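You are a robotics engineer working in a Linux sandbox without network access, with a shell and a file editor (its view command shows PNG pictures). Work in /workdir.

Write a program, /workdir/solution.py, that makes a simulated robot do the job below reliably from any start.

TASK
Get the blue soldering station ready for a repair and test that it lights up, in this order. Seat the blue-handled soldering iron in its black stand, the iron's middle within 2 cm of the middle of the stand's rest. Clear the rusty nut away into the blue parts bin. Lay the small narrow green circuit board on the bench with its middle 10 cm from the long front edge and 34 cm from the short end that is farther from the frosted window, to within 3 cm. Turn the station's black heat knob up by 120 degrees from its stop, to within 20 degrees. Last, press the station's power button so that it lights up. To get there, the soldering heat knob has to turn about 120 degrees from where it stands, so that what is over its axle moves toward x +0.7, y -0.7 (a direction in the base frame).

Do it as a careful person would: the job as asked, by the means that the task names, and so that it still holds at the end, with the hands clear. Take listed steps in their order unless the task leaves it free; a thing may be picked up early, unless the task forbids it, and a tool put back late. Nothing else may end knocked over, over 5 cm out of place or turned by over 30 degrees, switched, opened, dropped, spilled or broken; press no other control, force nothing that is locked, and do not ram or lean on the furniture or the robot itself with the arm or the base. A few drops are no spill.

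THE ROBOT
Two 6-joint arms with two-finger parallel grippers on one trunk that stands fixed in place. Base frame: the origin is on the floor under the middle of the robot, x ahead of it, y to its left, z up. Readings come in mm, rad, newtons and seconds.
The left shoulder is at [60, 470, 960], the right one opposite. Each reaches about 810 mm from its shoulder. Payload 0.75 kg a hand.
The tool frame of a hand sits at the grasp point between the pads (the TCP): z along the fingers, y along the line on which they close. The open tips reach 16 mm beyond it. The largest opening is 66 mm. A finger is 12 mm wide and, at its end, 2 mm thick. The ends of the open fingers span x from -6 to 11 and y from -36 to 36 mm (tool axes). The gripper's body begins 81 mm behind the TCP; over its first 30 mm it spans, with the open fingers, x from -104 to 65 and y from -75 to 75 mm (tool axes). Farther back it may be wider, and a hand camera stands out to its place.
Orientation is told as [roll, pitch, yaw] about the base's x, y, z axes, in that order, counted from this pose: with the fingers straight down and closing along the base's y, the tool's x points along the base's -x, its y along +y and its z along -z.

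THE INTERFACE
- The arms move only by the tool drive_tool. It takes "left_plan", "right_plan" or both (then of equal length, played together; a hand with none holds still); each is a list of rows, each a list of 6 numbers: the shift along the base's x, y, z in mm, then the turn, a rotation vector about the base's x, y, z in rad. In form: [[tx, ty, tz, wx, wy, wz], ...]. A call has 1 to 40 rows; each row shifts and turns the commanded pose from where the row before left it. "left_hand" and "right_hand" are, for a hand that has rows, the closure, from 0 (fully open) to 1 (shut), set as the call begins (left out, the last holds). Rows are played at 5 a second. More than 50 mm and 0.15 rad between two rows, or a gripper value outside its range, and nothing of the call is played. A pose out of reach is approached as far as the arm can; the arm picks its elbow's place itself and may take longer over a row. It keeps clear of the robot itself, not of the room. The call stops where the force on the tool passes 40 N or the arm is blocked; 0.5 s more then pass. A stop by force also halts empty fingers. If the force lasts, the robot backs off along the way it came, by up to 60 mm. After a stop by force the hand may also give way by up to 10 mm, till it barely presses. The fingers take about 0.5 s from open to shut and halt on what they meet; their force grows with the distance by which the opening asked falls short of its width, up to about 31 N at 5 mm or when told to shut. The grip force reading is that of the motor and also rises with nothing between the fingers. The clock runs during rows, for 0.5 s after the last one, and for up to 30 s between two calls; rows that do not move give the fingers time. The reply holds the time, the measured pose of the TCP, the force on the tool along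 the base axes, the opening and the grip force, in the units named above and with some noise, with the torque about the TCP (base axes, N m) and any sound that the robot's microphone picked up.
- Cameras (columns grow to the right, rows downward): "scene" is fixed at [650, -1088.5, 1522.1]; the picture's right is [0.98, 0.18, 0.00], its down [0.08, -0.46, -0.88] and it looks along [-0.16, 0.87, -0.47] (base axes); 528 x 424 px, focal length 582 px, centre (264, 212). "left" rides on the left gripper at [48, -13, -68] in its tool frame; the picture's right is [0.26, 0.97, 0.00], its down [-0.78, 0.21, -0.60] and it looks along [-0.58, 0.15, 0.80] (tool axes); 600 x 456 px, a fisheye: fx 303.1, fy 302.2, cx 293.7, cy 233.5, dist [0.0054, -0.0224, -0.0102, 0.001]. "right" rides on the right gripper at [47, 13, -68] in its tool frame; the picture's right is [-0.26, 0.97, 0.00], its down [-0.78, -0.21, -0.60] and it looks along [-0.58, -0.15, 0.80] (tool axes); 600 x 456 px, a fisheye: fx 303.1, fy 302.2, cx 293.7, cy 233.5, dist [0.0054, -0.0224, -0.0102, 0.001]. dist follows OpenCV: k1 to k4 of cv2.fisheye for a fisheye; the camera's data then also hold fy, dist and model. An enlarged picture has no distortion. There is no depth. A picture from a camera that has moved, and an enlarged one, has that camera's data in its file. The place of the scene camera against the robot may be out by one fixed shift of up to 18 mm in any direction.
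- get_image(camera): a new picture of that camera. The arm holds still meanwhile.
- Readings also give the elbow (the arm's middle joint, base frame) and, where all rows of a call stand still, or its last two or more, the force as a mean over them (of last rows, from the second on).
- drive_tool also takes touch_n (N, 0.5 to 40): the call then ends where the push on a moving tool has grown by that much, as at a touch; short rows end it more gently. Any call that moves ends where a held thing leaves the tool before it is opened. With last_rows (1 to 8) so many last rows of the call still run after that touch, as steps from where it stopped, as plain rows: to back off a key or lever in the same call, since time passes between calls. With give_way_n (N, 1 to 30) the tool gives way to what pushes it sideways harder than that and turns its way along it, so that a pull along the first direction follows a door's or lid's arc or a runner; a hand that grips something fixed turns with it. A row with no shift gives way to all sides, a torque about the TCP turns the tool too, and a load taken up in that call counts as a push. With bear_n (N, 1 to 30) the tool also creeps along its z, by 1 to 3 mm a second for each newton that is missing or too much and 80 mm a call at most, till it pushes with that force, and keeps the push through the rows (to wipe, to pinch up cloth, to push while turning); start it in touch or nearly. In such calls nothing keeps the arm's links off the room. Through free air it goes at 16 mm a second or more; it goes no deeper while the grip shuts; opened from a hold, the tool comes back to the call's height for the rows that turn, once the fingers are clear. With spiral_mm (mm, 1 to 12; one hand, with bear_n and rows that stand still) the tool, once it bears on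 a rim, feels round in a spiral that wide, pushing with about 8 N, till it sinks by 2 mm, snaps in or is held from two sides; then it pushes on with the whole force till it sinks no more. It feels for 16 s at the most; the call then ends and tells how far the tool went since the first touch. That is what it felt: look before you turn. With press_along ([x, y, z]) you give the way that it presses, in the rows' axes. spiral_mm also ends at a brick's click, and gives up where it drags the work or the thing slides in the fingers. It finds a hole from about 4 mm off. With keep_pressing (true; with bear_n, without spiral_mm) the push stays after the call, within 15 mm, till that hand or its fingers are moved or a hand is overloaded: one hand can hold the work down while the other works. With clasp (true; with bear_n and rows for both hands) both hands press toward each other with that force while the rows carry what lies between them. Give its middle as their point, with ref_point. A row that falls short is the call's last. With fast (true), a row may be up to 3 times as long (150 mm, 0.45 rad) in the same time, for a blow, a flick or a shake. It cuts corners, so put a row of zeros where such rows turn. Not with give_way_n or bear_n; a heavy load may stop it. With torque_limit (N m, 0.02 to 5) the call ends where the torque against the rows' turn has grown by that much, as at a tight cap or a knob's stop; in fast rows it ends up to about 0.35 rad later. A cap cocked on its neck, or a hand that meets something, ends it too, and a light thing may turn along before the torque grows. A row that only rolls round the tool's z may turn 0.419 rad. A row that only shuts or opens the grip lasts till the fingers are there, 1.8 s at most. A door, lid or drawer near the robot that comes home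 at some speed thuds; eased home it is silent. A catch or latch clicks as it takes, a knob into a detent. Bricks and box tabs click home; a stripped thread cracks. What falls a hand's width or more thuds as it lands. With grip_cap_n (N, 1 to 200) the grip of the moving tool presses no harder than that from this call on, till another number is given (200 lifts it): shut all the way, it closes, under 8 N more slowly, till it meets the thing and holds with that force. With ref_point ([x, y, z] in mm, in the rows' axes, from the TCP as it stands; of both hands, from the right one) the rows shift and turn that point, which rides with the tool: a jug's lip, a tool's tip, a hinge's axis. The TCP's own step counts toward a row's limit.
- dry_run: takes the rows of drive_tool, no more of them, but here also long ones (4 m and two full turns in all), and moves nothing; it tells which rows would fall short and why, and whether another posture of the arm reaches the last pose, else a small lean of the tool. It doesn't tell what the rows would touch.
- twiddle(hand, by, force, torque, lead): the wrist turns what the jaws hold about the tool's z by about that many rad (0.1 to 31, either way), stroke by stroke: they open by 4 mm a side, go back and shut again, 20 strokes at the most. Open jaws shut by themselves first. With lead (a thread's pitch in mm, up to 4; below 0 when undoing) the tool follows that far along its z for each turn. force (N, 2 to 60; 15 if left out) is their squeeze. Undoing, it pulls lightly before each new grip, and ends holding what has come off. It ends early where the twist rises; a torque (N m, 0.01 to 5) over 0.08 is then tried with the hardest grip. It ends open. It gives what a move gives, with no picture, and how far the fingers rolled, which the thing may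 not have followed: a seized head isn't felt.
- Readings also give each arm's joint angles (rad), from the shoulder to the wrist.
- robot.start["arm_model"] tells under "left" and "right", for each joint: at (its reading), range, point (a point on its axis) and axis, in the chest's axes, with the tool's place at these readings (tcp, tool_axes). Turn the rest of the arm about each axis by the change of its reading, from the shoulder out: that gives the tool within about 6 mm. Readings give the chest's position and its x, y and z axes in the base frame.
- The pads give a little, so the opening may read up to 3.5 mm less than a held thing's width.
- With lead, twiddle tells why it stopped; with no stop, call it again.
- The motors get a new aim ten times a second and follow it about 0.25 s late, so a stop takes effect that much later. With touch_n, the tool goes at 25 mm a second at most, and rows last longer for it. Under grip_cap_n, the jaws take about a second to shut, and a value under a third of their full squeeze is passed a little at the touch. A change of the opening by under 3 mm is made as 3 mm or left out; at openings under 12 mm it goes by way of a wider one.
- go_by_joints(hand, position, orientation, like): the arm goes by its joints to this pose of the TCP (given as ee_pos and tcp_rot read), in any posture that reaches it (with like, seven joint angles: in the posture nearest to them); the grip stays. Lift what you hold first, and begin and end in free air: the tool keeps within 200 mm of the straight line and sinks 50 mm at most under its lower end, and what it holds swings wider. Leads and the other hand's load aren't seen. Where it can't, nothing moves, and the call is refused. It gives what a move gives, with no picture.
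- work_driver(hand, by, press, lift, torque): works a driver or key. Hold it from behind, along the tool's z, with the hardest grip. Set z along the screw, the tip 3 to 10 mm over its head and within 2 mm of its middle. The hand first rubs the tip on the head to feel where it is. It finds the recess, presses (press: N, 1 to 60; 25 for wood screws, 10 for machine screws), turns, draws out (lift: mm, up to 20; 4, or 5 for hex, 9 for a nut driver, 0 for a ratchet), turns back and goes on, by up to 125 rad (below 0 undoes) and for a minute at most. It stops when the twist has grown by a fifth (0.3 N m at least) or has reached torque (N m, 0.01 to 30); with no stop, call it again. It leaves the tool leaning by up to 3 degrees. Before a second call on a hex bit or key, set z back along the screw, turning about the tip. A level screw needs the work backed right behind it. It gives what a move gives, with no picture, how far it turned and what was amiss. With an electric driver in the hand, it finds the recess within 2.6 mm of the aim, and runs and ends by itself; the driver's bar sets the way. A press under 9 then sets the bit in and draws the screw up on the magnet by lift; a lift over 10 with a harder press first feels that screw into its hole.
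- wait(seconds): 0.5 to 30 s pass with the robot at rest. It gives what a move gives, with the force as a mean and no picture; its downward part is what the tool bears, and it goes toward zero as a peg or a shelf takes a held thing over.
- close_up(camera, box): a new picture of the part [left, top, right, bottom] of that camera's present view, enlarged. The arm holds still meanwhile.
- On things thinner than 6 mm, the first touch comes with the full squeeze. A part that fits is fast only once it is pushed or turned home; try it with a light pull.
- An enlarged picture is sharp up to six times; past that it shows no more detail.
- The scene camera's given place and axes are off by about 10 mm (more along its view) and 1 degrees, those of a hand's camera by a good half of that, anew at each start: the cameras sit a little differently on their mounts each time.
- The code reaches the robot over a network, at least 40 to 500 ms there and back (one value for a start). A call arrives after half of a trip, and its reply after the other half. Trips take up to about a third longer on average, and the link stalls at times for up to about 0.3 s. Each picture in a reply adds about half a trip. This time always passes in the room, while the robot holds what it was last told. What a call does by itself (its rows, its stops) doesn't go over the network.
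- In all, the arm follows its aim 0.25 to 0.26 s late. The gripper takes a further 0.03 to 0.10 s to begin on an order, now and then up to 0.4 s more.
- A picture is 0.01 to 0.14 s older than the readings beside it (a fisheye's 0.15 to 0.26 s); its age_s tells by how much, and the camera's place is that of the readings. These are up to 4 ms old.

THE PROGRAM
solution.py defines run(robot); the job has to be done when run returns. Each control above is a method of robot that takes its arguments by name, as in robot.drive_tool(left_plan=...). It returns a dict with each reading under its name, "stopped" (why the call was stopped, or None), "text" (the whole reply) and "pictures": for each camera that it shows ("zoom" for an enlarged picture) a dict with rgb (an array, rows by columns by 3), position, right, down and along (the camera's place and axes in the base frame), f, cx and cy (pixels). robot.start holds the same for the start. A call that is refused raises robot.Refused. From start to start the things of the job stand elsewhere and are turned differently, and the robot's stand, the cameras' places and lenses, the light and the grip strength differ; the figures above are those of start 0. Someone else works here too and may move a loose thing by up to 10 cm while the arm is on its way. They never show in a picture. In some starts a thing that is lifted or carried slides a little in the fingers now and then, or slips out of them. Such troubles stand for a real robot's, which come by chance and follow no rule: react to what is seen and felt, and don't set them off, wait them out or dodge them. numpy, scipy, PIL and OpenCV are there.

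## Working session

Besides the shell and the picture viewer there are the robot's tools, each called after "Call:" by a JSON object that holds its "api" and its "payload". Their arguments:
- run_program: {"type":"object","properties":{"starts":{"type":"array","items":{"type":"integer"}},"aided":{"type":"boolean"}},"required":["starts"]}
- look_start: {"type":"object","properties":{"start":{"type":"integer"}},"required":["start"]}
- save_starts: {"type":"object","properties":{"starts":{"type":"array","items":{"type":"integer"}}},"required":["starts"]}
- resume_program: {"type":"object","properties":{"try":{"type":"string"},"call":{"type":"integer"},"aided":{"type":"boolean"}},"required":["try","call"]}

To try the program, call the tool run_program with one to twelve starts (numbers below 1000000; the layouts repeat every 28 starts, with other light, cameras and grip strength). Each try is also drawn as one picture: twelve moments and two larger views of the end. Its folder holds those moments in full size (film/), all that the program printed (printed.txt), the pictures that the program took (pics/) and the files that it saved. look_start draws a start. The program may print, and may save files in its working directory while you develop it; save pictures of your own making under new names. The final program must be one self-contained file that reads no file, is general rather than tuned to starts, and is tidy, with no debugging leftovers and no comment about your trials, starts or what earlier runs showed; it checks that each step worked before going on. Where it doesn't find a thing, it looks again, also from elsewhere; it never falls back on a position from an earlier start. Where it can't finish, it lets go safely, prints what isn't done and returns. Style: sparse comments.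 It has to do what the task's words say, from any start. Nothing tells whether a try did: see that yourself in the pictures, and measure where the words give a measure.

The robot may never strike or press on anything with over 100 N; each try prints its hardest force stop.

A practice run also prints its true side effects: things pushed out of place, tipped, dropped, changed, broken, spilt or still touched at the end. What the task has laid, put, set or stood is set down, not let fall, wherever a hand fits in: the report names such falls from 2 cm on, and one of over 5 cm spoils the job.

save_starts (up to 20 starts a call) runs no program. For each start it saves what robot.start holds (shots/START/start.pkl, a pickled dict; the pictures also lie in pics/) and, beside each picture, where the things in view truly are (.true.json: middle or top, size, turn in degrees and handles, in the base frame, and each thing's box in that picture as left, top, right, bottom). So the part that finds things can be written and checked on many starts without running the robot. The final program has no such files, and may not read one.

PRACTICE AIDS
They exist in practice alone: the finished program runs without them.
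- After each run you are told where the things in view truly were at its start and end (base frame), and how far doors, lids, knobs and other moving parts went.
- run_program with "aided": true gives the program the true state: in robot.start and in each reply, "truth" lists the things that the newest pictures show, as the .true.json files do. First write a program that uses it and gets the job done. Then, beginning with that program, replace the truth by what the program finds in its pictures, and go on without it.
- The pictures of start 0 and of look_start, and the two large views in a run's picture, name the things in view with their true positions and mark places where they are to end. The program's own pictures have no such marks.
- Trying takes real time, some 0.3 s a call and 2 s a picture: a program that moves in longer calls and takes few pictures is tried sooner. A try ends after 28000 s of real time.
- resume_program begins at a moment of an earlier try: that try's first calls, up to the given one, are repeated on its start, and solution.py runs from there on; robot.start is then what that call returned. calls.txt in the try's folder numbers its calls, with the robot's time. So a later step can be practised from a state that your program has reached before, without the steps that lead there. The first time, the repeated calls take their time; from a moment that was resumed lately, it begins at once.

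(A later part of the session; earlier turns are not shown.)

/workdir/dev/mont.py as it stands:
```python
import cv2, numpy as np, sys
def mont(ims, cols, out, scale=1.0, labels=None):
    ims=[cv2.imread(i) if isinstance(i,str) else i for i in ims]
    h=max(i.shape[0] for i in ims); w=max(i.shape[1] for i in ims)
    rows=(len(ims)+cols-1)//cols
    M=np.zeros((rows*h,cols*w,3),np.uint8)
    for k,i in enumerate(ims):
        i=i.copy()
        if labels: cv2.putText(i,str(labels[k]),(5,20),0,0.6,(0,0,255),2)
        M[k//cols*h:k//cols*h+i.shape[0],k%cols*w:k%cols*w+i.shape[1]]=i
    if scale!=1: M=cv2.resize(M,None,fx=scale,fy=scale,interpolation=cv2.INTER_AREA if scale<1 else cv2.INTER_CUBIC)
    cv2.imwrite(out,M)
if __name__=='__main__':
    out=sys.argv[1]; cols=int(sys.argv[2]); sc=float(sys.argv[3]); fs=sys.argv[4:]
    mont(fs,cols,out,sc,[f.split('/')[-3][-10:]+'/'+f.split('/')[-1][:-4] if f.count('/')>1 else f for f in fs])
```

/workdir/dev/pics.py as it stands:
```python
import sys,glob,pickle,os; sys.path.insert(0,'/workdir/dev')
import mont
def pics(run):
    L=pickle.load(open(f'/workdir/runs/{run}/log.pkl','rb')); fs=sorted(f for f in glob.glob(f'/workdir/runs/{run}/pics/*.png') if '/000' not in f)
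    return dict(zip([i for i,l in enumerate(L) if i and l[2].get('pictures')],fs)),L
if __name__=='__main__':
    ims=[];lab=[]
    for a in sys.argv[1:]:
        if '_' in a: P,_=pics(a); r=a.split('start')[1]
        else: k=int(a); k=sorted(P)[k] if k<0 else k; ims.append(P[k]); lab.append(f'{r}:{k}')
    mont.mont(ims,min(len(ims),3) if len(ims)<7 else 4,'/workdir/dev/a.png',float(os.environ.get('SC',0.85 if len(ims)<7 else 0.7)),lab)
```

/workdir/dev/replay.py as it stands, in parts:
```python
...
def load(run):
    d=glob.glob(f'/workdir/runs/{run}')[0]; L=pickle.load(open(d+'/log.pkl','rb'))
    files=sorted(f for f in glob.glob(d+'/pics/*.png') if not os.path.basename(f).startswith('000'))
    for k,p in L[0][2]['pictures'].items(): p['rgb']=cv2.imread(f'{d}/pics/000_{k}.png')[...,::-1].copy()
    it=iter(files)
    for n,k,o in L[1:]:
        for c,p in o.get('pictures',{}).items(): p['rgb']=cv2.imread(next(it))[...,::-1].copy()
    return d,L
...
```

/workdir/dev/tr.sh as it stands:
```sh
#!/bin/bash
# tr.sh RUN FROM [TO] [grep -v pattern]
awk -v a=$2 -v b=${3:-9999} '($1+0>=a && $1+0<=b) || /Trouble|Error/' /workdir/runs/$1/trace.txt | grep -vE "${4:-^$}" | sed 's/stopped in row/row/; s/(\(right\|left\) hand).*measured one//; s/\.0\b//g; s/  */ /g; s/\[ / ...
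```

```bash
cd /workdir; dev/tr.sh 017_start17 50 72 'locate'; grep -E "TRUTH" runs/017_start17/trace.txt | awk '{print $1,$(NF-5),$(NF-4),$(NF-3),$(NF-2)}' | uniq -f1; python3 dev/replay.py 017_start17 62 72 122 125 127 129
```

```text
52 TRUTH iron [465,-176,937] 172 [914,960] stand [472,-178,931] 85 nut [407,-13,906] -51 [900,912] board [337,-170,903] 62 [900,907]
53 move L 12 at [365 41 1100] err [0.8 2 0.1] F [-13 20 -12] gap 65.9 
54 TRUTH iron [465,-176,937] 172 [914,960] stand [472,-178,931] 85 nut [407,-13,906] -51 [900,912] board [337,-170,903] 62 [900,907]
55 move L 6 at [302 -52 1072] err [-0.2 0.2 -1.6] F [-3 10 -1] gap 65.9 
56 TRUTH iron [465,-176,937] 172 [914,960] stand [472,-178,931] 85 nut [407,-13,906] -51 [900,912] board [337,-170,903] 62 [900,907]
56 find bin True [101.9 385.2 62 ] yaw 90 q 0.94 seen 0.74 moved [2 -2.5 0 ]
56 find cboard False [60.8 101 3.5] yaw 90 q 0.88 seen 1.00 moved [0 0 0]
56 find nut True [26.2 233.6 6 ] yaw 78 q 0.69 seen 1.00 moved [0.7 -0.2 0 ]
56 nut_way cost 6.7 gap 46 z [3.4 2.2 -9.1] x [-7.7 -4.9 -4.1]
57 gap 46 -> 46 0.1
58 move L 11 at [393 -12 957] err [0.3 -1.9 -0.1] F [3 -5 6] gap 46 
59 TRUTH iron [465,-176,937] 172 [914,960] stand [472,-178,931] 85 nut [407,-13,906] -51 [900,912] board [337,-170,903] 62 [900,907]
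59 find nut True [26.7 233.5 6 ] yaw 30 q 0.70 seen 1.00 moved [0.5 -0.1 0 ]
59 nut_way cost 4.7 gap 46 z [3.5 2 -9.1] x [-7.9 -4.5 -4.1]
60 move L 4 at [393 -11 960] err [-0.1 -1.5 2.1] F [8 -16 -1] gap 46 
61 TRUTH iron [465,-176,937] 172 [914,960] stand [472,-178,931] 85 nut [407,-13,906] -51 [900,912] board [337,-170,903] 62 [900,907]
61 find nut True [27.2 233.8 6 ] yaw 30 q 0.73 seen 1.00 moved [0.4 0.2 0 ]
62 move L 4 at [403 -14 933] err [-0.5 -1.5 -0.2] F [1 -4 6] gap 46 
63 move L 4 at [409 -16 919] err [-2.1 -1.3 2.4] F [-12 17 2] gap 46 
64 gap 0 -> 22.6 32.8
64 bin_way cost 27.3 gap 32 z [5.9 1.4 -8 ] x [-8.1 1 -5.8]
65 STOP row 15 [[-7,12.3,-5.2],[-1.6,-0.6,-2.2]]
65 move L 28 at [409 -9 1062] err [-188.1 -19.9 -13.4] F [-7 12 -5] gap 0 row 15 
65 ##### recover
66 gap 66 -> 65.9 0
66 ##### hunt nut
67 move L 10 at [332 1 1071] err [0.4 -2.6 -4.3] F [-4 8 -2] gap 65.9 
68 TRUTH iron [465,-176,937] 172 [914,960] stand [472,-178,931] 85 nut [399,-33,906] 20 [900,912] board [337,-170,903] 62 [900,907]
68 find nut True [34.7 214.2 6 ] yaw 87 q 0.69 seen 1.00 moved [11.3 -21.1 -143.4]
68 nut_way cost 6.4 gap 46 z [4 0.8 -9.1] x [9 1.8 4.1]
69 gap 46 -> 45.6 0.1
71 move L 44 calls 2 at [380 -19 954] err [-0.2 0.5 0.4] F [2 -2 6] gap 45.6 
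72 TRUTH iron [465,-176,937] 172 [914,960] stand [472,-178,931] 85 nut [465,-77,906] 31 [900,912] board [337,-170,903] 62 [900,907]
72 find nut False [34.7 214.2 6 ] yaw 87 q 0.69 seen 1.00 moved [0 0 0]
72 ##### hunt nut
3 [338.0, -132.0, 903.0] 45.0
32 [337.0, -170.0, 903.0] 62.0
```

View /workdir/dev/a.png

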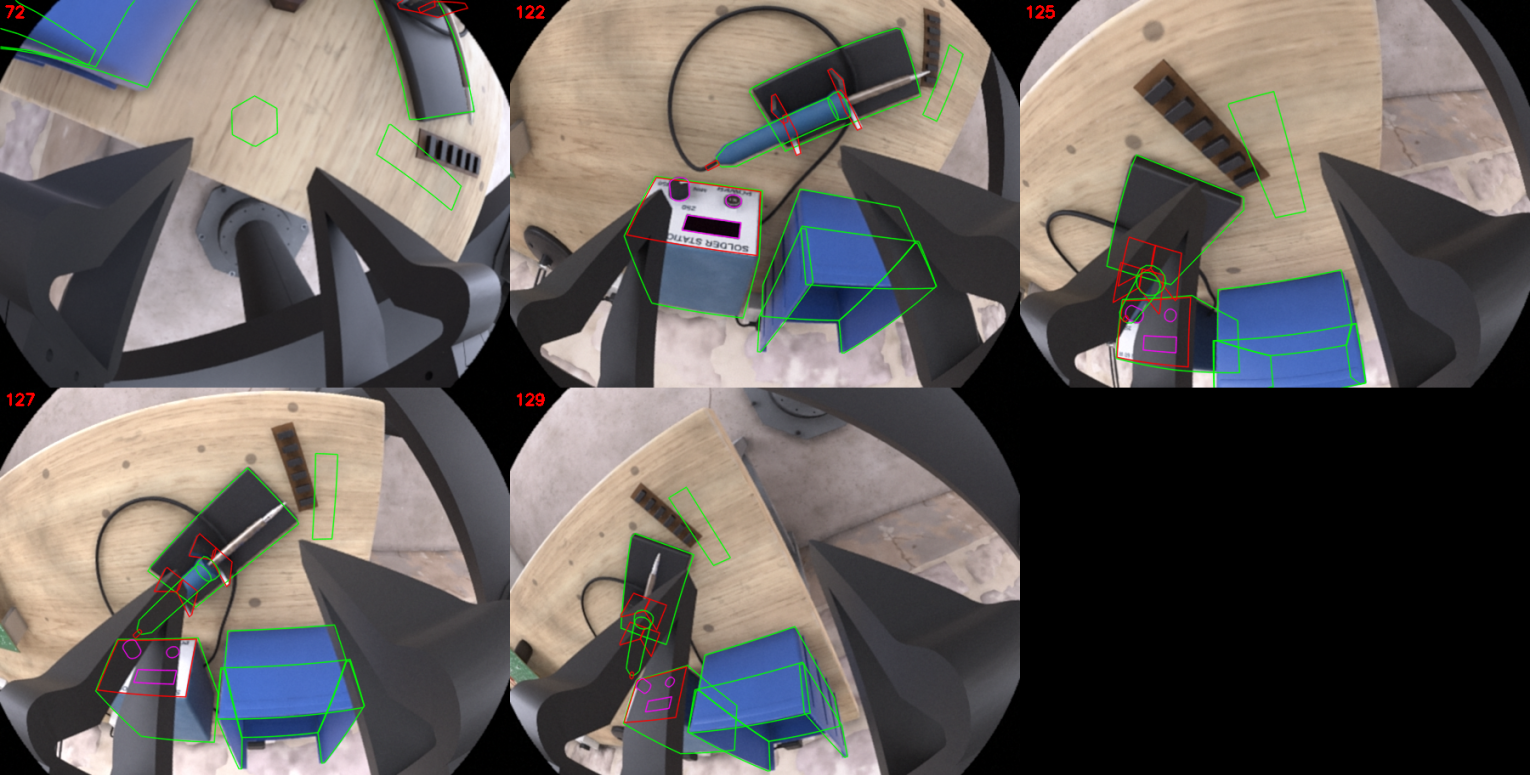

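```bash
cd /workdir; dev/tr.sh 017_start17 23 40 'locate|TRUTH'; python3 - <<'E'
import pickle
L=pickle.load(open('/workdir/runs/017_start17/log.pkl','rb'))
for i in (27,32): print([t for t in L[i][2].get('truth',[]) if 'circuit' in t['name'] or 'lead' in t['name']])
E
grep -n "load nut" runs/017_start{0,20,21}/trace.txt | cut -c1-130;  python3 dev/pics.py 017_start17 23 27 32 61 017_start20 $(grep -m1 "load nut" runs/017_start20/trace.txt | cut -d' ' -f1) 017_start0 $(grep -m1 "load nut" runs/017_start0/trace.txt | cut -d' ' -f1)
```

```text
23 find stand True [192 166.1 31 ] yaw 220 q 1.12 seen 1.00 moved [-1.5 3.3 0.4]
23 ##### seat_iron
23 iron_way cost 0.6 gap 50 z [2.1 0 -9.8] x [-9.8 -0.1 -2.1]
24 gap 50 -> 49.5 0
25 move R 26 at [475 -370 963] err [0.6 1 1.3] F [17 7 3] gap 49.5 
26 find iron True [340.6 25.9 11 ] yaw 1 q 0.81 seen 0.55 moved [1.5 1 0 ]
27 move R 4 at [481 -375 934] err [-0 0.9 -0.9] F [2 0 6] gap 49.5 
28 move R 4 at [485 -377 918] err [1.2 0.8 0.6] F [3 2 10] gap 49.5 
29 gap 0 -> 16.8 33.1
29 seat_way cost 1.9 gap 36 z [-0.8 -0.7 -9.9] x [7.6 6.4 -1.1]
31 move R 49 calls 2 at [483 -177 986] err [-0.2 1.4 -2.7] F [-27 -17 -11] gap 16.8 
32 load iron was [-4.3 -0 8.4] now [-4.3 -0 8.2] turn [-0 -3.4 -0 ] q 0.91 
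32 ##### hunt stand
33 move R 10 at [465 -115 1084] err [0 -0 -0.7] F [18 14 8] gap 16.8 
34 load iron was [-4.3 -0 8.2] now [-4.3 -0 8.2] turn [0 0 0] q 0.91 KEPT
34 find stand True [191 166.6 31 ] yaw 221 q 1.20 seen 0.88 moved [-1 0.5 0 ]
34 seat_way cost 0.9 gap 36 z [-0.4 -0.3 -10 ] x [7.6 6.5 -0.5]
35 move R 10 at [483 -175 988] err [1.1 2.7 -1.1] F [1 1 4] gap 16.8 
36 load iron was [-4.3 -0 8.2] now [-4.3 -0 8.2] turn [0 0 0] q 0.91 KEPT
37 move R 3 at [483 -176 963] err [1.3 1.7 -1.2] F [26 17 4] gap 16.8 
39 move R 6 calls 2 at [483 -179 945] err [0.9 -1.1 2.8] F [-1 -1 7] gap 16.8 
40 move R 7 at [474 -177 944] err [2.5 -0.6 1.7] F [25 14 3] gap 16.8 
[{'name': 'green circuit board', 'centre': [338.0, -132.0, 903.0], 'size': [85.0, 20.0, 7.0], 'yaw': 45.0, 'tilt': 0, 'foot_top_z': [900.0, 907.0]}, {'name': 'soldering iron lead', 'centre': [407.0, -139.0, 904.0], 'corners': [[384.0, -66.0, 902.0], [306.0, -152.0, 909.0], [410.0, -311.0, 909.0], [607.0, -77.0, 915.0]], 'top_z': 915.0}]
[{'name': 'green circuit board', 'centre': [337.0, -170.0, 903.0], 'size': [85.0, 20.0, 7.0], 'yaw': 62.0, 'tilt': 180, 'foot_top_z': [900.0, 907.0]}, {'name': 'soldering iron lead', 'centre': [524.0, -188.0, 919.0], 'corners': [[436.0, -176.0, 915.0], [489.0, -270.0, 902.0], [608.0, -217.0, 949.0], [604.0, -75.0, 913.0]], 'top_z': 984.0}]
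runs/017_start0/trace.txt:100:64 load nut was [ 4.3 -0.1 15.5] now [ 4.3 -0.1 15.5] turn [0. 0. 0.] q 0.00 KEPT
runs/017_start0/trace.txt:105:66 load nut was [ 4.3 -0.1 15.5] now [ 4.3 -0.1 15.5] turn [0. 0. 0.] q 0.00 KEPT
runs/017_start0/trace.txt:111:68 load nut was [ 4.3 -0.1 15.5] now [ 4.3 -0.1 15.5] turn [0. 0. 0.] q 0.00 KEPT
runs/017_start20/trace.txt:100:64 load nut was [ 3.7 -0.  12.3] now [ 3.7 -0.  12.3] turn [0. 0. 0.] q 0.00 KEPT
runs/017_start20/trace.txt:105:66 load nut was [ 3.7 -0.  12.3] now [ 3.7 -0.  12.3] turn [0. 0. 0.] q 0.00 KEPT
runs/017_start20/trace.txt:111:68 load nut was [ 3.7 -0.  12.3] now [ 3.7 -0.  12.3] turn [0. 0. 0.] q 0.00 KEPT
runs/017_start21/trace.txt:100:63 load nut was [4.7 0.  9.7] now [4.7 0.  9.7] turn [0. 0. 0.] q 0.00 KEPT
runs/017_start21/trace.txt:105:65 load nut was [4.7 0.  9.7] now [4.7 0.  9.7] turn [0. 0. 0.] q 0.00 KEPT
runs/017_start21/trace.txt:111:67 load nut was [4.7 0.  9.7] now [4.7 0.  9.7] turn [0. 0. 0.] q 0.00 KEPTTraceback (most recent call last):
  File "/workdir/dev/pics.py", line 10, in <module>
    else: k=int(a); k=sorted(P)[k] if k<0 else k; ims.append(P[k]); lab.append(f'{r}:{k}')
                                                             ~^^^
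KeyError: 27
```

View /workdir/dev/a.png

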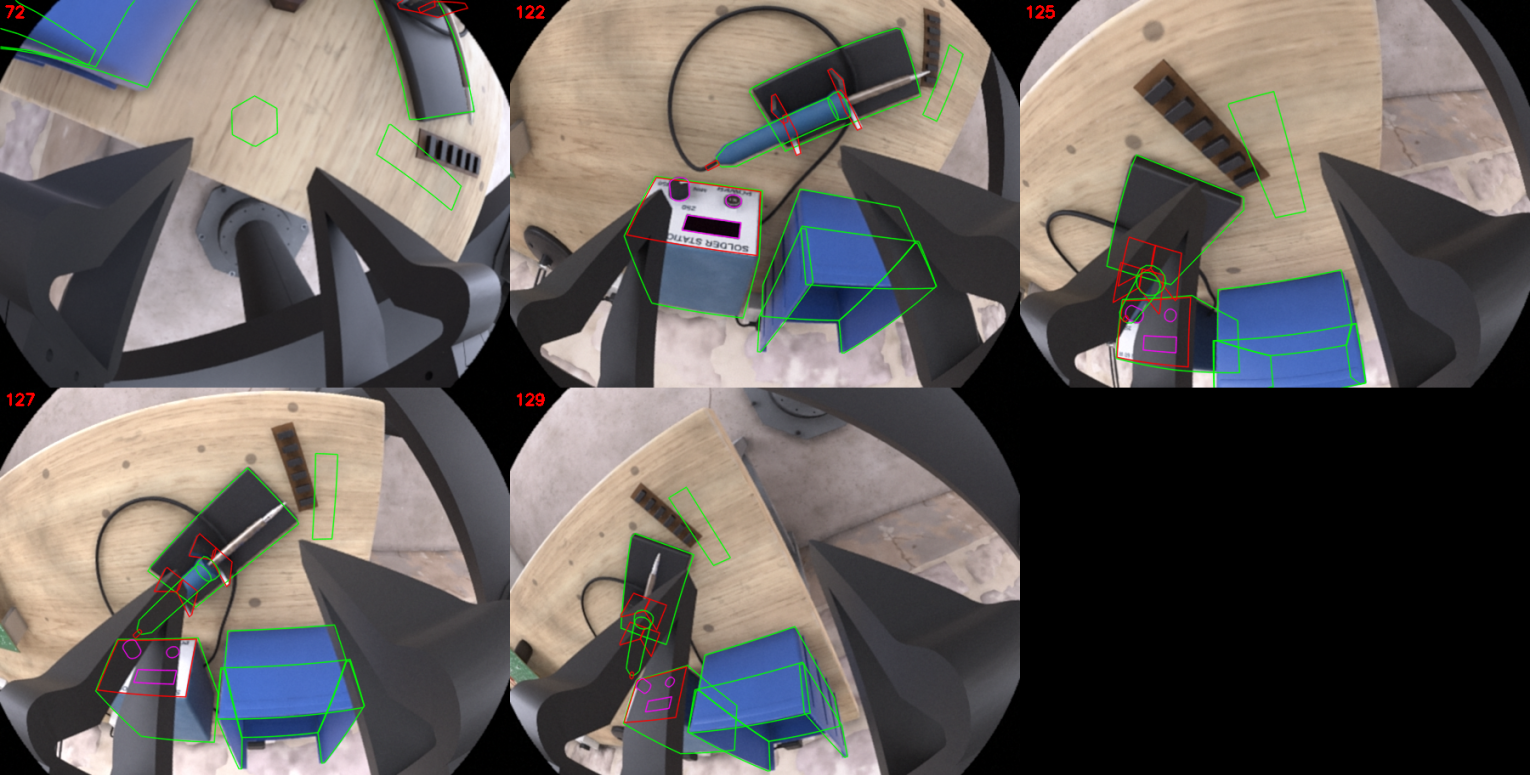

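```bash
cd /workdir; python3 dev/pics.py 017_start17 11 32 61 017_start20 64 017_start0 64 017_start21 63
```

```text
(no output)
```

View /workdir/dev/a.png

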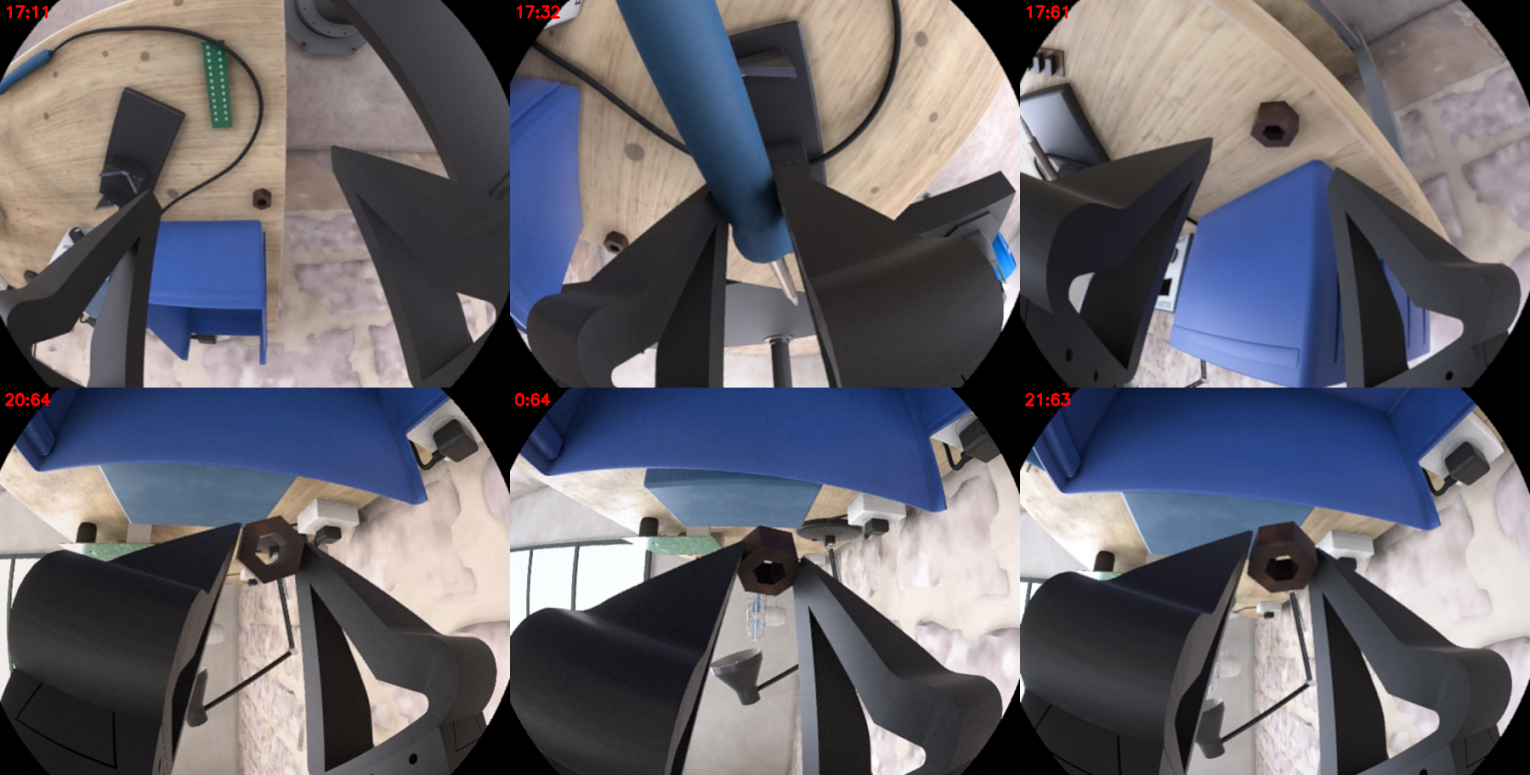

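```bash
cd /workdir; cat > dev/swept.py <<'E'
import pickle,glob,sys,numpy as np
for run in sorted(glob.glob('/workdir/runs/01[357]_*')):
    L=pickle.load(open(run+'/log.pkl','rb')); held=False; S={}; out=[]
    for i,(n,k,o) in enumerate(L):
        if n=='go_by_joints' and k['hand']=='left': break
        for t in o.get('truth',[]):
            if t['name'] in('green circuit board','rusty nut'):
                c=np.array(t['centre']); a=S.get(t['name'])
                if a is not None and np.linalg.norm(c-a)>3: out.append(f"{i}:{t['name'][-5:]} {np.linalg.norm(c-a):.0f} t{t['tilt']}")
                S[t['name']]=c
    if out: print(run[-11:],*out)
E
python3 dev/swept.py; dev/tr.sh 017_start21 100 140 'locate|gap [0-9.]+ ->|TRUTH|KEPT' | head -30;  dev/tr.sh 017_start27 70 140 'locate|gap [0-9.]+ ->|KEPT'
```

```text
/013_start4 18:y nut 15 t0 18:board 22 t0 36:y nut 5 t0 55:y nut 6 t0 55:board 5 t0
015_start19 18:board 8 t0
015_start23 18:board 4 t0
/017_start0 18:board 54 t0
017_start15 18:board 103 t1
017_start16 18:y nut 77 t5
017_start17 30:board 38 t180
017_start27 18:y nut 81 t2 19:y nut 4 t0
/017_start3 19:board 7 t0 20:board 54 t0
100 move R 2 at [517 -282 928] err [1 -1.6 -1.2] F [17 6 -1] gap 19.1 
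102 move R 4 calls 2 at [519 -281 915] err [2.4 -0.4 2.3] F [-2 -2 7] gap 19.1 
104 move R 6 at [506 -296 955] err [0.7 -1 -0.8] F [16 4 -2] gap 33.9 
107 move R 44 calls 2 at [518 -275 1076] err [0.9 0 -2.7] F [-9 -5 -5] gap 65.9 
108 find cboard True [342.1 100.5 3.5] yaw 89 q 0.91 seen 1.00 moved [-0 -1 -1.7]
108 ##### keep_iron
110 move R 14 at [408 -101 1074] err [-0.2 0 -4.4] F [5 5 -2] gap 65.9 
112 move R 15 at [475 -182 1077] err [0.7 -1.6 -0.4] F [21 15 10] gap 65.9 
113 find stand True [190.4 132.9 31 ] yaw -131 q 0.72 seen 0.83 moved [0 0 0]
113 find iron True [184 125.5 36.2] yaw -131 q 0.79 seen 1.00 moved [-1.2 -1.5 -0.6]
113 iron_offset [9.8 0 5.2] ('q 0.79','dir',array([10.,-0.,-1]))
113 ##### turn_knob
114 stroke_way cost 22.7 gap 34 z [1.5 5.9 -7.9] x [1.6 -8 -5.7]
115 move R 13 at [606 -127 971] err [-0.8 -2.5 -4.1] F [-9 -4 1] gap 33.9 
116 pointer None
116 stroke_way cost 21.6 gap 34 z [1.4 5.9 -8 ] x [1.1 -8.1 -5.8]
117 move R 4 at [607 -126 974] err [0.2 -1.5 -2.2] F [-17 -10 -3] gap 33.9 
118 pointer None
118 stroke_way cost 21.9 gap 34 z [1.4 5.9 -8 ] x [1 -8.1 -5.8]
119 move R 4 at [606 -125 973] err [-0.1 0.2 -2.3] F [21 13 0] gap 33.9 
120 pointer None
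120 stroke_way cost 21.9 gap 34 z [1.4 5.9 -8 ] x [1 -8.1 -5.8]
121 move R 4 at [606 -126 977] err [-0 -0.8 1.7] F [8 5 -5] gap 33.9 
122 pointer None
122 stroke_way cost 21.9 gap 34 z [1.4 5.9 -8 ] x [1 -8.1 -5.8]
123 move R 4 at [607 -127 975] err [0.4 -1.6 -0.5] F [-13 -8 -1] gap 33.9 
124 pointer None
124 stroke_way cost 21.9 gap 34 z [1.4 5.9 -8 ] x [1.1 -8.1 -5.8]
125 move R 4 at [607 -126 973] err [0.7 -0.8 -3.1] F [-21 -14 -4] gap 33.9 
126 pointer None
70 move L 4 at [600 10 1011] err [-0.7 0.3 -1.3] F [-24 22 -8] gap 22.3 
71 move L 4 at [599 11 976] err [-1 0.6 -0.6] F [-25 22 -6] gap 22.3 
72 move L 4 at [600 9 959] err [0.1 -0.5 0.8] F [-25 22 -6] gap 22.3 
74 move L 3 at [600 10 977] err [-0.1 0.3 1.1] F [29 -26 4] gap 32.4 
75 TRUTH iron [382,-171,936] -115 [909,962] stand [386,-164,931] 155 nut [599,33,914] -47 [899,930] board [310,-121,903] 45 [900,907]
75 shows_nut False
76 move L 4 at [600 11 1013] err [0.1 1 0.9] F [26 -21 3] gap 32.4 
77 TRUTH iron [382,-171,936] -115 [909,962] stand [386,-164,931] 155 nut [599,33,914] -47 [899,930] board [310,-121,903] 45 [900,907]
77 shows_nut False
78 move L 4 at [602 10 1050] err [1.2 0.5 2.2] F [-4 3 -8] gap 32.4 
79 TRUTH iron [382,-171,936] -115 [909,962] stand [386,-164,931] 155 nut [599,33,914] -47 [899,930] board [310,-121,903] 45 [900,907]
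79 shows_nut False
80 move L 3 at [601 11 1079] err [0.9 0.6 0.6] F [13 -10 0] gap 32.4 
81 TRUTH iron [382,-171,936] -115 [909,962] stand [386,-164,931] 155 nut [599,33,914] -47 [899,930] board [310,-121,903] 45 [900,907]
81 shows_nut False
81 ##### hunt nut
82 move L 11 at [478 52 1073] err [-2.3 -0.6 2.8] F [6 -6 -3] gap 32.4 
83 TRUTH iron [382,-171,936] -115 [909,962] stand [386,-164,931] 155 nut [599,33,914] -47 [899,930] board [310,-121,903] 45 [900,907]
83 find nut True [135.3 409.5 6 ] yaw -118 q 0.45 seen 1.00 moved [-16.9 22.8 -42.2]
83 nut_way cost 135.2 gap 39 z [5.3 1.3 -8.4] x [-8.5 0.5 -5.2]
84 move L 24 at [351 422 1146] err [1.1 -1.3 1.3] F [13 -4 7] gap 32.4 
84 ##### slide nut
85 move L 4 at [350 422 1146] err [0.4 -0.6 0.8] F [12 -2 10] gap 32.4 
86 move R 4 at [351 -423 1145] err [0.6 -0 -0.1] F [-10 -3 -11] gap 65.9 
```

```bash
cd /workdir; python3 dev/replay.py 017_start21 113 116 118; cp dev/a.png dev/b1.png; dev/tr.sh 017_start8 95 215 'locate|gap [0-9.]+ ->|TRUTH|KEPT|stroke_way' | head -120
```

```text
96 move R 15 at [475 -123 1076] err [1.6 0.1 0.9] F [10 9 0] gap 65.7 
97 find stand True [150.2 99.7 31 ] yaw -71 q 0.71 seen 0.82 moved [0.7 -1.9 0 ]
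97 find iron True [152.3 91 36.7] yaw -72 q 0.75 seen 1.00 moved [0.7 -1.9 0.4]
97 iron_offset [8.9 -0.8 5.7] ('q 0.75','dir',array([10 ,-0.2,-0.9]))
97 ##### turn_knob
99 move R 17 at [663 -63 958] err [0.8 -0.7 2 ] F [1 1 6] gap 33.8 
100 pointer -122
101 move R 4 at [677 -50 947] err [0.5 -0.8 1.7] F [-18 -20 2] gap 33.8 
102 move R 5 at [695 -41 936] err [0.6 -0.8 0.2] F [-24 -21 2] gap 33.8 
104 move R 8 at [699 -44 937] err [1.2 -1 -0.2] F [-14 -8 3] gap 22.4 
106 move R 6 at [671 -68 951] err [2.8 -0.4 0.3] F [30 19 -1] gap 34.6 
107 move R 13 at [660 -58 957] err [1.7 -0.1 1 ] F [20 18 -6] gap 34.6 
108 pointer -97
109 move R 7 at [683 -58 947] err [0.6 -0.8 1.4] F [-24 -10 3] gap 34.6 
110 move R 5 at [699 -45 938] err [0.8 -0.6 2.1] F [-30 -17 1] gap 34.6 
112 move R 8 at [701 -47 937] err [0.3 -0.7 1.2] F [-22 -7 5] gap 22 
114 move R 6 at [678 -80 964] err [1.8 -0.8 0.6] F [28 12 -6] gap 34.2 
115 move R 20 at [660 -58 957] err [1.3 -0.3 1.3] F [21 18 -6] gap 34.2 
116 pointer -72
117 move R 3 at [678 -51 947] err [1.2 -0.7 1.8] F [-21 -19 2] gap 34.2 
118 move R 5 at [695 -43 937] err [-0 -1.3 1.4] F [-24 -21 1] gap 34.2 
120 move R 8 at [700 -46 938] err [2.1 -1.7 1 ] F [-8 -3 2] gap 21.7 
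122 move R 6 at [671 -71 953] err [1.2 -1.6 -0.3] F [30 19 -2] gap 33.8 
123 move R 13 at [660 -60 957] err [1.4 -0.5 1.4] F [21 18 -5] gap 33.8 
124 pointer -48.0
126 move R 3 calls 2 at [680 -49 945] err [0.9 1.3 -0.3] F [-19 -19 3] gap 33.8 
127 move R 5 at [697 -43 937] err [0.6 -1.1 1.5] F [-25 -22 1] gap 33.8 
129 move R 7 at [700 -46 938] err [0.9 -1.5 1.2] F [-19 -11 1] gap 21.7 
131 move R 6 at [671 -69 972] err [2.3 -0.7 0.2] F [30 20 -1] gap 33.4 
132 move R 12 at [661 -59 958] err [0.8 0.6 2 ] F [21 18 -5] gap 33.4 
133 pointer -29.0
135 move R 4 calls 2 at [681 -51 946] err [0.6 0.8 0.8] F [20 16 -2] gap 33.4 
136 move R 5 at [699 -43 937] err [0.6 -1 1.9] F [-25 -22 1] gap 33.4 
138 move R 6 at [702 -45 938] err [1.5 -0.9 1.1] F [-23 -14 3] gap 22 
140 move R 6 at [671 -67 958] err [1.2 0.1 2.3] F [29 20 -1] gap 33.8 
141 move R 10 at [663 -61 957] err [0.5 -0.1 1 ] F [17 14 -5] gap 33.8 
142 pointer -13
143 move R 3 at [683 -53 947] err [0.8 -1.4 1.8] F [-22 -19 3] gap 33.8 
145 move R 5 calls 2 at [701 -42 936] err [0.4 0.5 0.3] F [-24 -22 2] gap 33.8 
147 move R 5 at [702 -44 937] err [-0 -0.4 0.5] F [-24 -14 -2] gap 22 
149 move R 6 at [670 -66 956] err [1 0.3 -0.2] F [29 19 -2] gap 33.8 
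150 move R 8 at [666 -61 957] err [0.9 0.6 0.8] F [24 18 -4] gap 33.8 
151 pointer -1
151 ##### keep_iron
153 move R 29 at [404 -53 1077] err [2.7 0.5 1.9] F [6 6 -3] gap 66.1 
155 move R 15 at [474 -126 1078] err [1.5 -0.6 2.1] F [17 15 7] gap 66.1 
156 find stand True [150.4 100.2 31 ] yaw -72 q 0.71 seen 0.81 moved [0.2 0.6 0 ]
156 find iron True [128 161.8 45.1] yaw 111 q 0.68 seen 1.00 moved [-24.3 70.8 8.4]
156 iron_offset [-65.5 -1.6 14.1] ('q 0.68','dir',array([-9.7,-0.4,2.6]))
156 ##### seat_iron
156 iron_way cost 31.6 gap 50 z [0.8 3 -9.5] x [-3.5 9 2.6]
159 move R 43 calls 2 at [481 -13 995] err [0.7 -0.2 3.7] F [-4 -6 1] gap 50.2 
160 find iron True [151.3 96.2 49.2] yaw -72 q 0.79 seen 1.00 moved [23.3 -65.5 4.1]
160 iron_way cost 5.5 gap 50 z [0.9 2.5 -9.6] x [3.7 -9.1 -2 ]
162 move R 55 calls 2 at [463 -56 1000] err [2.5 -1.5 3 ] F [2 3 8] gap 50.2 
163 find iron True [152.5 92.9 34.8] yaw -72 q 0.77 seen 0.97 moved [1.1 -3.4 -14.4]
163 iron_way cost 5.3 gap 50 z [0.6 3.8 -9.2] x [3.3 -8.8 -3.4]
164 move R 7 at [457 -63 987] err [1.6 0.1 1.6] F [17 20 4] gap 50.2 
165 find iron True [151.4 92.3 36.4] yaw -74 q 0.78 seen 0.91 moved [-1.1 -0.5 1.6]
166 move R 4 at [464 -57 963] err [0.3 -0 2 ] F [-15 -18 -5] gap 50.2 
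168 move R 4 calls 2 at [468 -53 944] err [-0.8 -0.2 -0.6] F [3 4 6] gap 50.2 
169 seat_way cost 1.9 gap 36 z [-1 2.9 -9.5] x [3.1 -9 -3.1]
170 move R 6 at [475 -53 989] err [2.5 -3 -0.1] F [-20 -20 -9] gap 19 
171 ##### hunt stand
172 move R 11 at [511 -154 1063] err [2.6 2.6 -12.2] F [15 12 -7] gap 18.2 
173 load iron was [14 0.1 4 ] now [13.1 0.1 7.1] turn [0 -12.6 -0 ] q 0.85 
173 find stand True [157.1 86.7 31 ] yaw -75 q 0.80 seen 0.81 moved [6.7 -13.6 0 ]
173 seat_way cost 3.6 gap 36 z [1.4 1.4 -9.8] x [2.7 -9.6 -0.9]
174 move R 10 at [468 -62 989] err [0.9 0.8 0 ] F [-22 -25 -10] gap 17.9 
175 load iron was [13.1 0.1 7.1] now [13.2 0.1 5.9] turn [0 5.2 0 ] q 0.86 
177 move R 4 calls 2 at [467 -64 963] err [-0.5 -0 -0.9] F [17 18 -1] gap 16.7 
179 move R 6 calls 2 at [468 -63 950] err [0.2 0.8 7.8] F [-15 -16 0] gap 16.7 
180 move R 8 at [465 -71 950] err [2.7 1.9 7.4] F [18 21 3] gap 16.7 
182 move R 6 at [457 -76 996] err [1.7 0.5 0.7] F [3 3 -8] gap 35.7 
184 move R 13 at [398 -68 1077] err [1.4 -0.6 2 ] F [0 1 -8] gap 65.7 
186 move R 15 at [468 -140 1079] err [0.9 -1.6 3.1] F [6 4 0] gap 65.7 
187 find stand True [151 98.1 31 ] yaw -75 q 0.72 seen 0.82 moved [-6.1 11.4 0 ]
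187 find iron True [134.7 146.4 35.7] yaw 109 q 0.75 seen 1.00 moved [-26.8 69.8 -5.7]
187 iron_offset [-51 -2.8 4.7] ('q 0.75','dir',array([-10 ,-0.7,-0.1]))
187 iron_way cost 69.9 gap 50 z [3.3 3.3 -8.9] x [4.1 -8.9 -1.8]
189 move R 12 at [468 -12 984] err [0.3 0.7 2.6] F [-17 -24 -6] gap 49.8 
190 find iron True [155.2 77.3 43.5] yaw -77 q 0.74 seen 0.73 moved [20.5 -69.1 7.8]
190 iron_way cost 22.3 gap 50 z [0.1 3.2 -9.5] x [2.6 -9.2 -3 ]
191 move R 11 at [454 -77 994] err [2.4 -0.8 1.8] F [2 2 6] gap 49.8 
192 find iron True [158.5 74.5 34.7] yaw -73 q 0.78 seen 0.99 moved [3.3 -2.9 -8.8]
192 iron_way cost 37.4 gap 50 z [-1.7 2.7 -9.5] x [2.6 -9.2 -3 ]
193 move R 6 at [465 -79 989] err [1.7 -0.7 3 ] F [-18 -15 -6] gap 49.8 
194 find iron True [160.3 67.2 55 ] yaw -73 q 0.67 seen 1.00 moved [1.9 -7.3 20.3]
194 iron_way cost 32.7 gap 50 z [-0.8 2.6 -9.6] x [2.9 -9.2 -2.8]
195 move R 5 at [458 -82 1006] err [2 -0 3.1] F [9 7 -4] gap 49.8 
196 find iron True [159.2 67.3 54.6] yaw -76 q 0.71 seen 1.00 moved [-1.1 0.1 -0.4]
197 move R 4 at [461 -75 977] err [1.7 -0.5 0.2] F [-8 -8 -1] gap 49.8 
198 move R 4 at [462 -71 963] err [0.4 -0.2 3.1] F [3 2 7] gap 49.8 
201 move R 6 at [457 -82 1009] err [1.7 -1.5 0.1] F [0 1 -9] gap 50.2 
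201 ##### hunt iron
202 move R 10 at [490 -192 1079] err [1.4 -0.4 1.4] F [2 1 -8] gap 50.2 
203 find iron False [159.2 67.3 54.6] yaw -76 q 0.71 seen 1.00 moved [0 0 0]
204 move R 14 at [348 -50 1078] err [1.5 -1.2 1.2] F [4 4 -3] gap 50.2 
205 find iron True [140.6 150.5 33.9] yaw 100 q 0.78 seen 0.90 moved [-18.6 83.2 -20.7]
205 iron_way cost 70.8 gap 50 z [0.9 3.8 -9.2] x [2.3 -9.1 -3.5]
206 move R 12 at [483 -24 986] err [2.1 0.4 3.4] F [-12 -13 -2] gap 50.2 
207 find iron True [158.8 76.2 38.9] yaw -72 q 0.83 seen 0.72 moved [18.2 -74.3 5 ]
207 iron_way cost 31.1 gap 50 z [-1.5 1.7 -9.7] x [2.8 -9.4 -2.1]
208 move R 8 at [469 -73 992] err [2.6 -0.3 2.7] F [9 7 -4] gap 50.2 
209 find iron True [133.9 147.8 31.1] yaw 110 q 0.84 seen 1.00 moved [-24.9 71.6 -7.8]
209 iron_way cost 75.2 gap 50 z [2.6 4.2 -8.7] x [4.9 -8.3 -2.6]
210 move R 10 at [467 -16 980] err [0.6 0.2 2.7] F [2 3 7] gap 50.2 
211 find iron True [151.7 84 45.5] yaw -79 q 0.72 seen 0.76 moved [17.8 -63.8 14.3]
211 iron_way cost 13.8 gap 50 z [-0.4 2.7 -9.6] x [1.9 -9.4 -2.8]
212 move R 12 at [459 -70 995] err [1.3 -0.5 0.4] F [-10 -9 -2] gap 50.2 
213 find iron True [158.8 70.2 52.1] yaw -75 q 0.68 seen 1.00 moved [7.2 -13.8 6.6]
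214 move L 4 at [347 424 1150] err [-2.8 1 4.6] F [-2 1 -3] gap 31.9 
215 move R 29 at [351 -423 1148] err [1.1 -0.3 3.1] F [14 2 8] gap 50.2 
```

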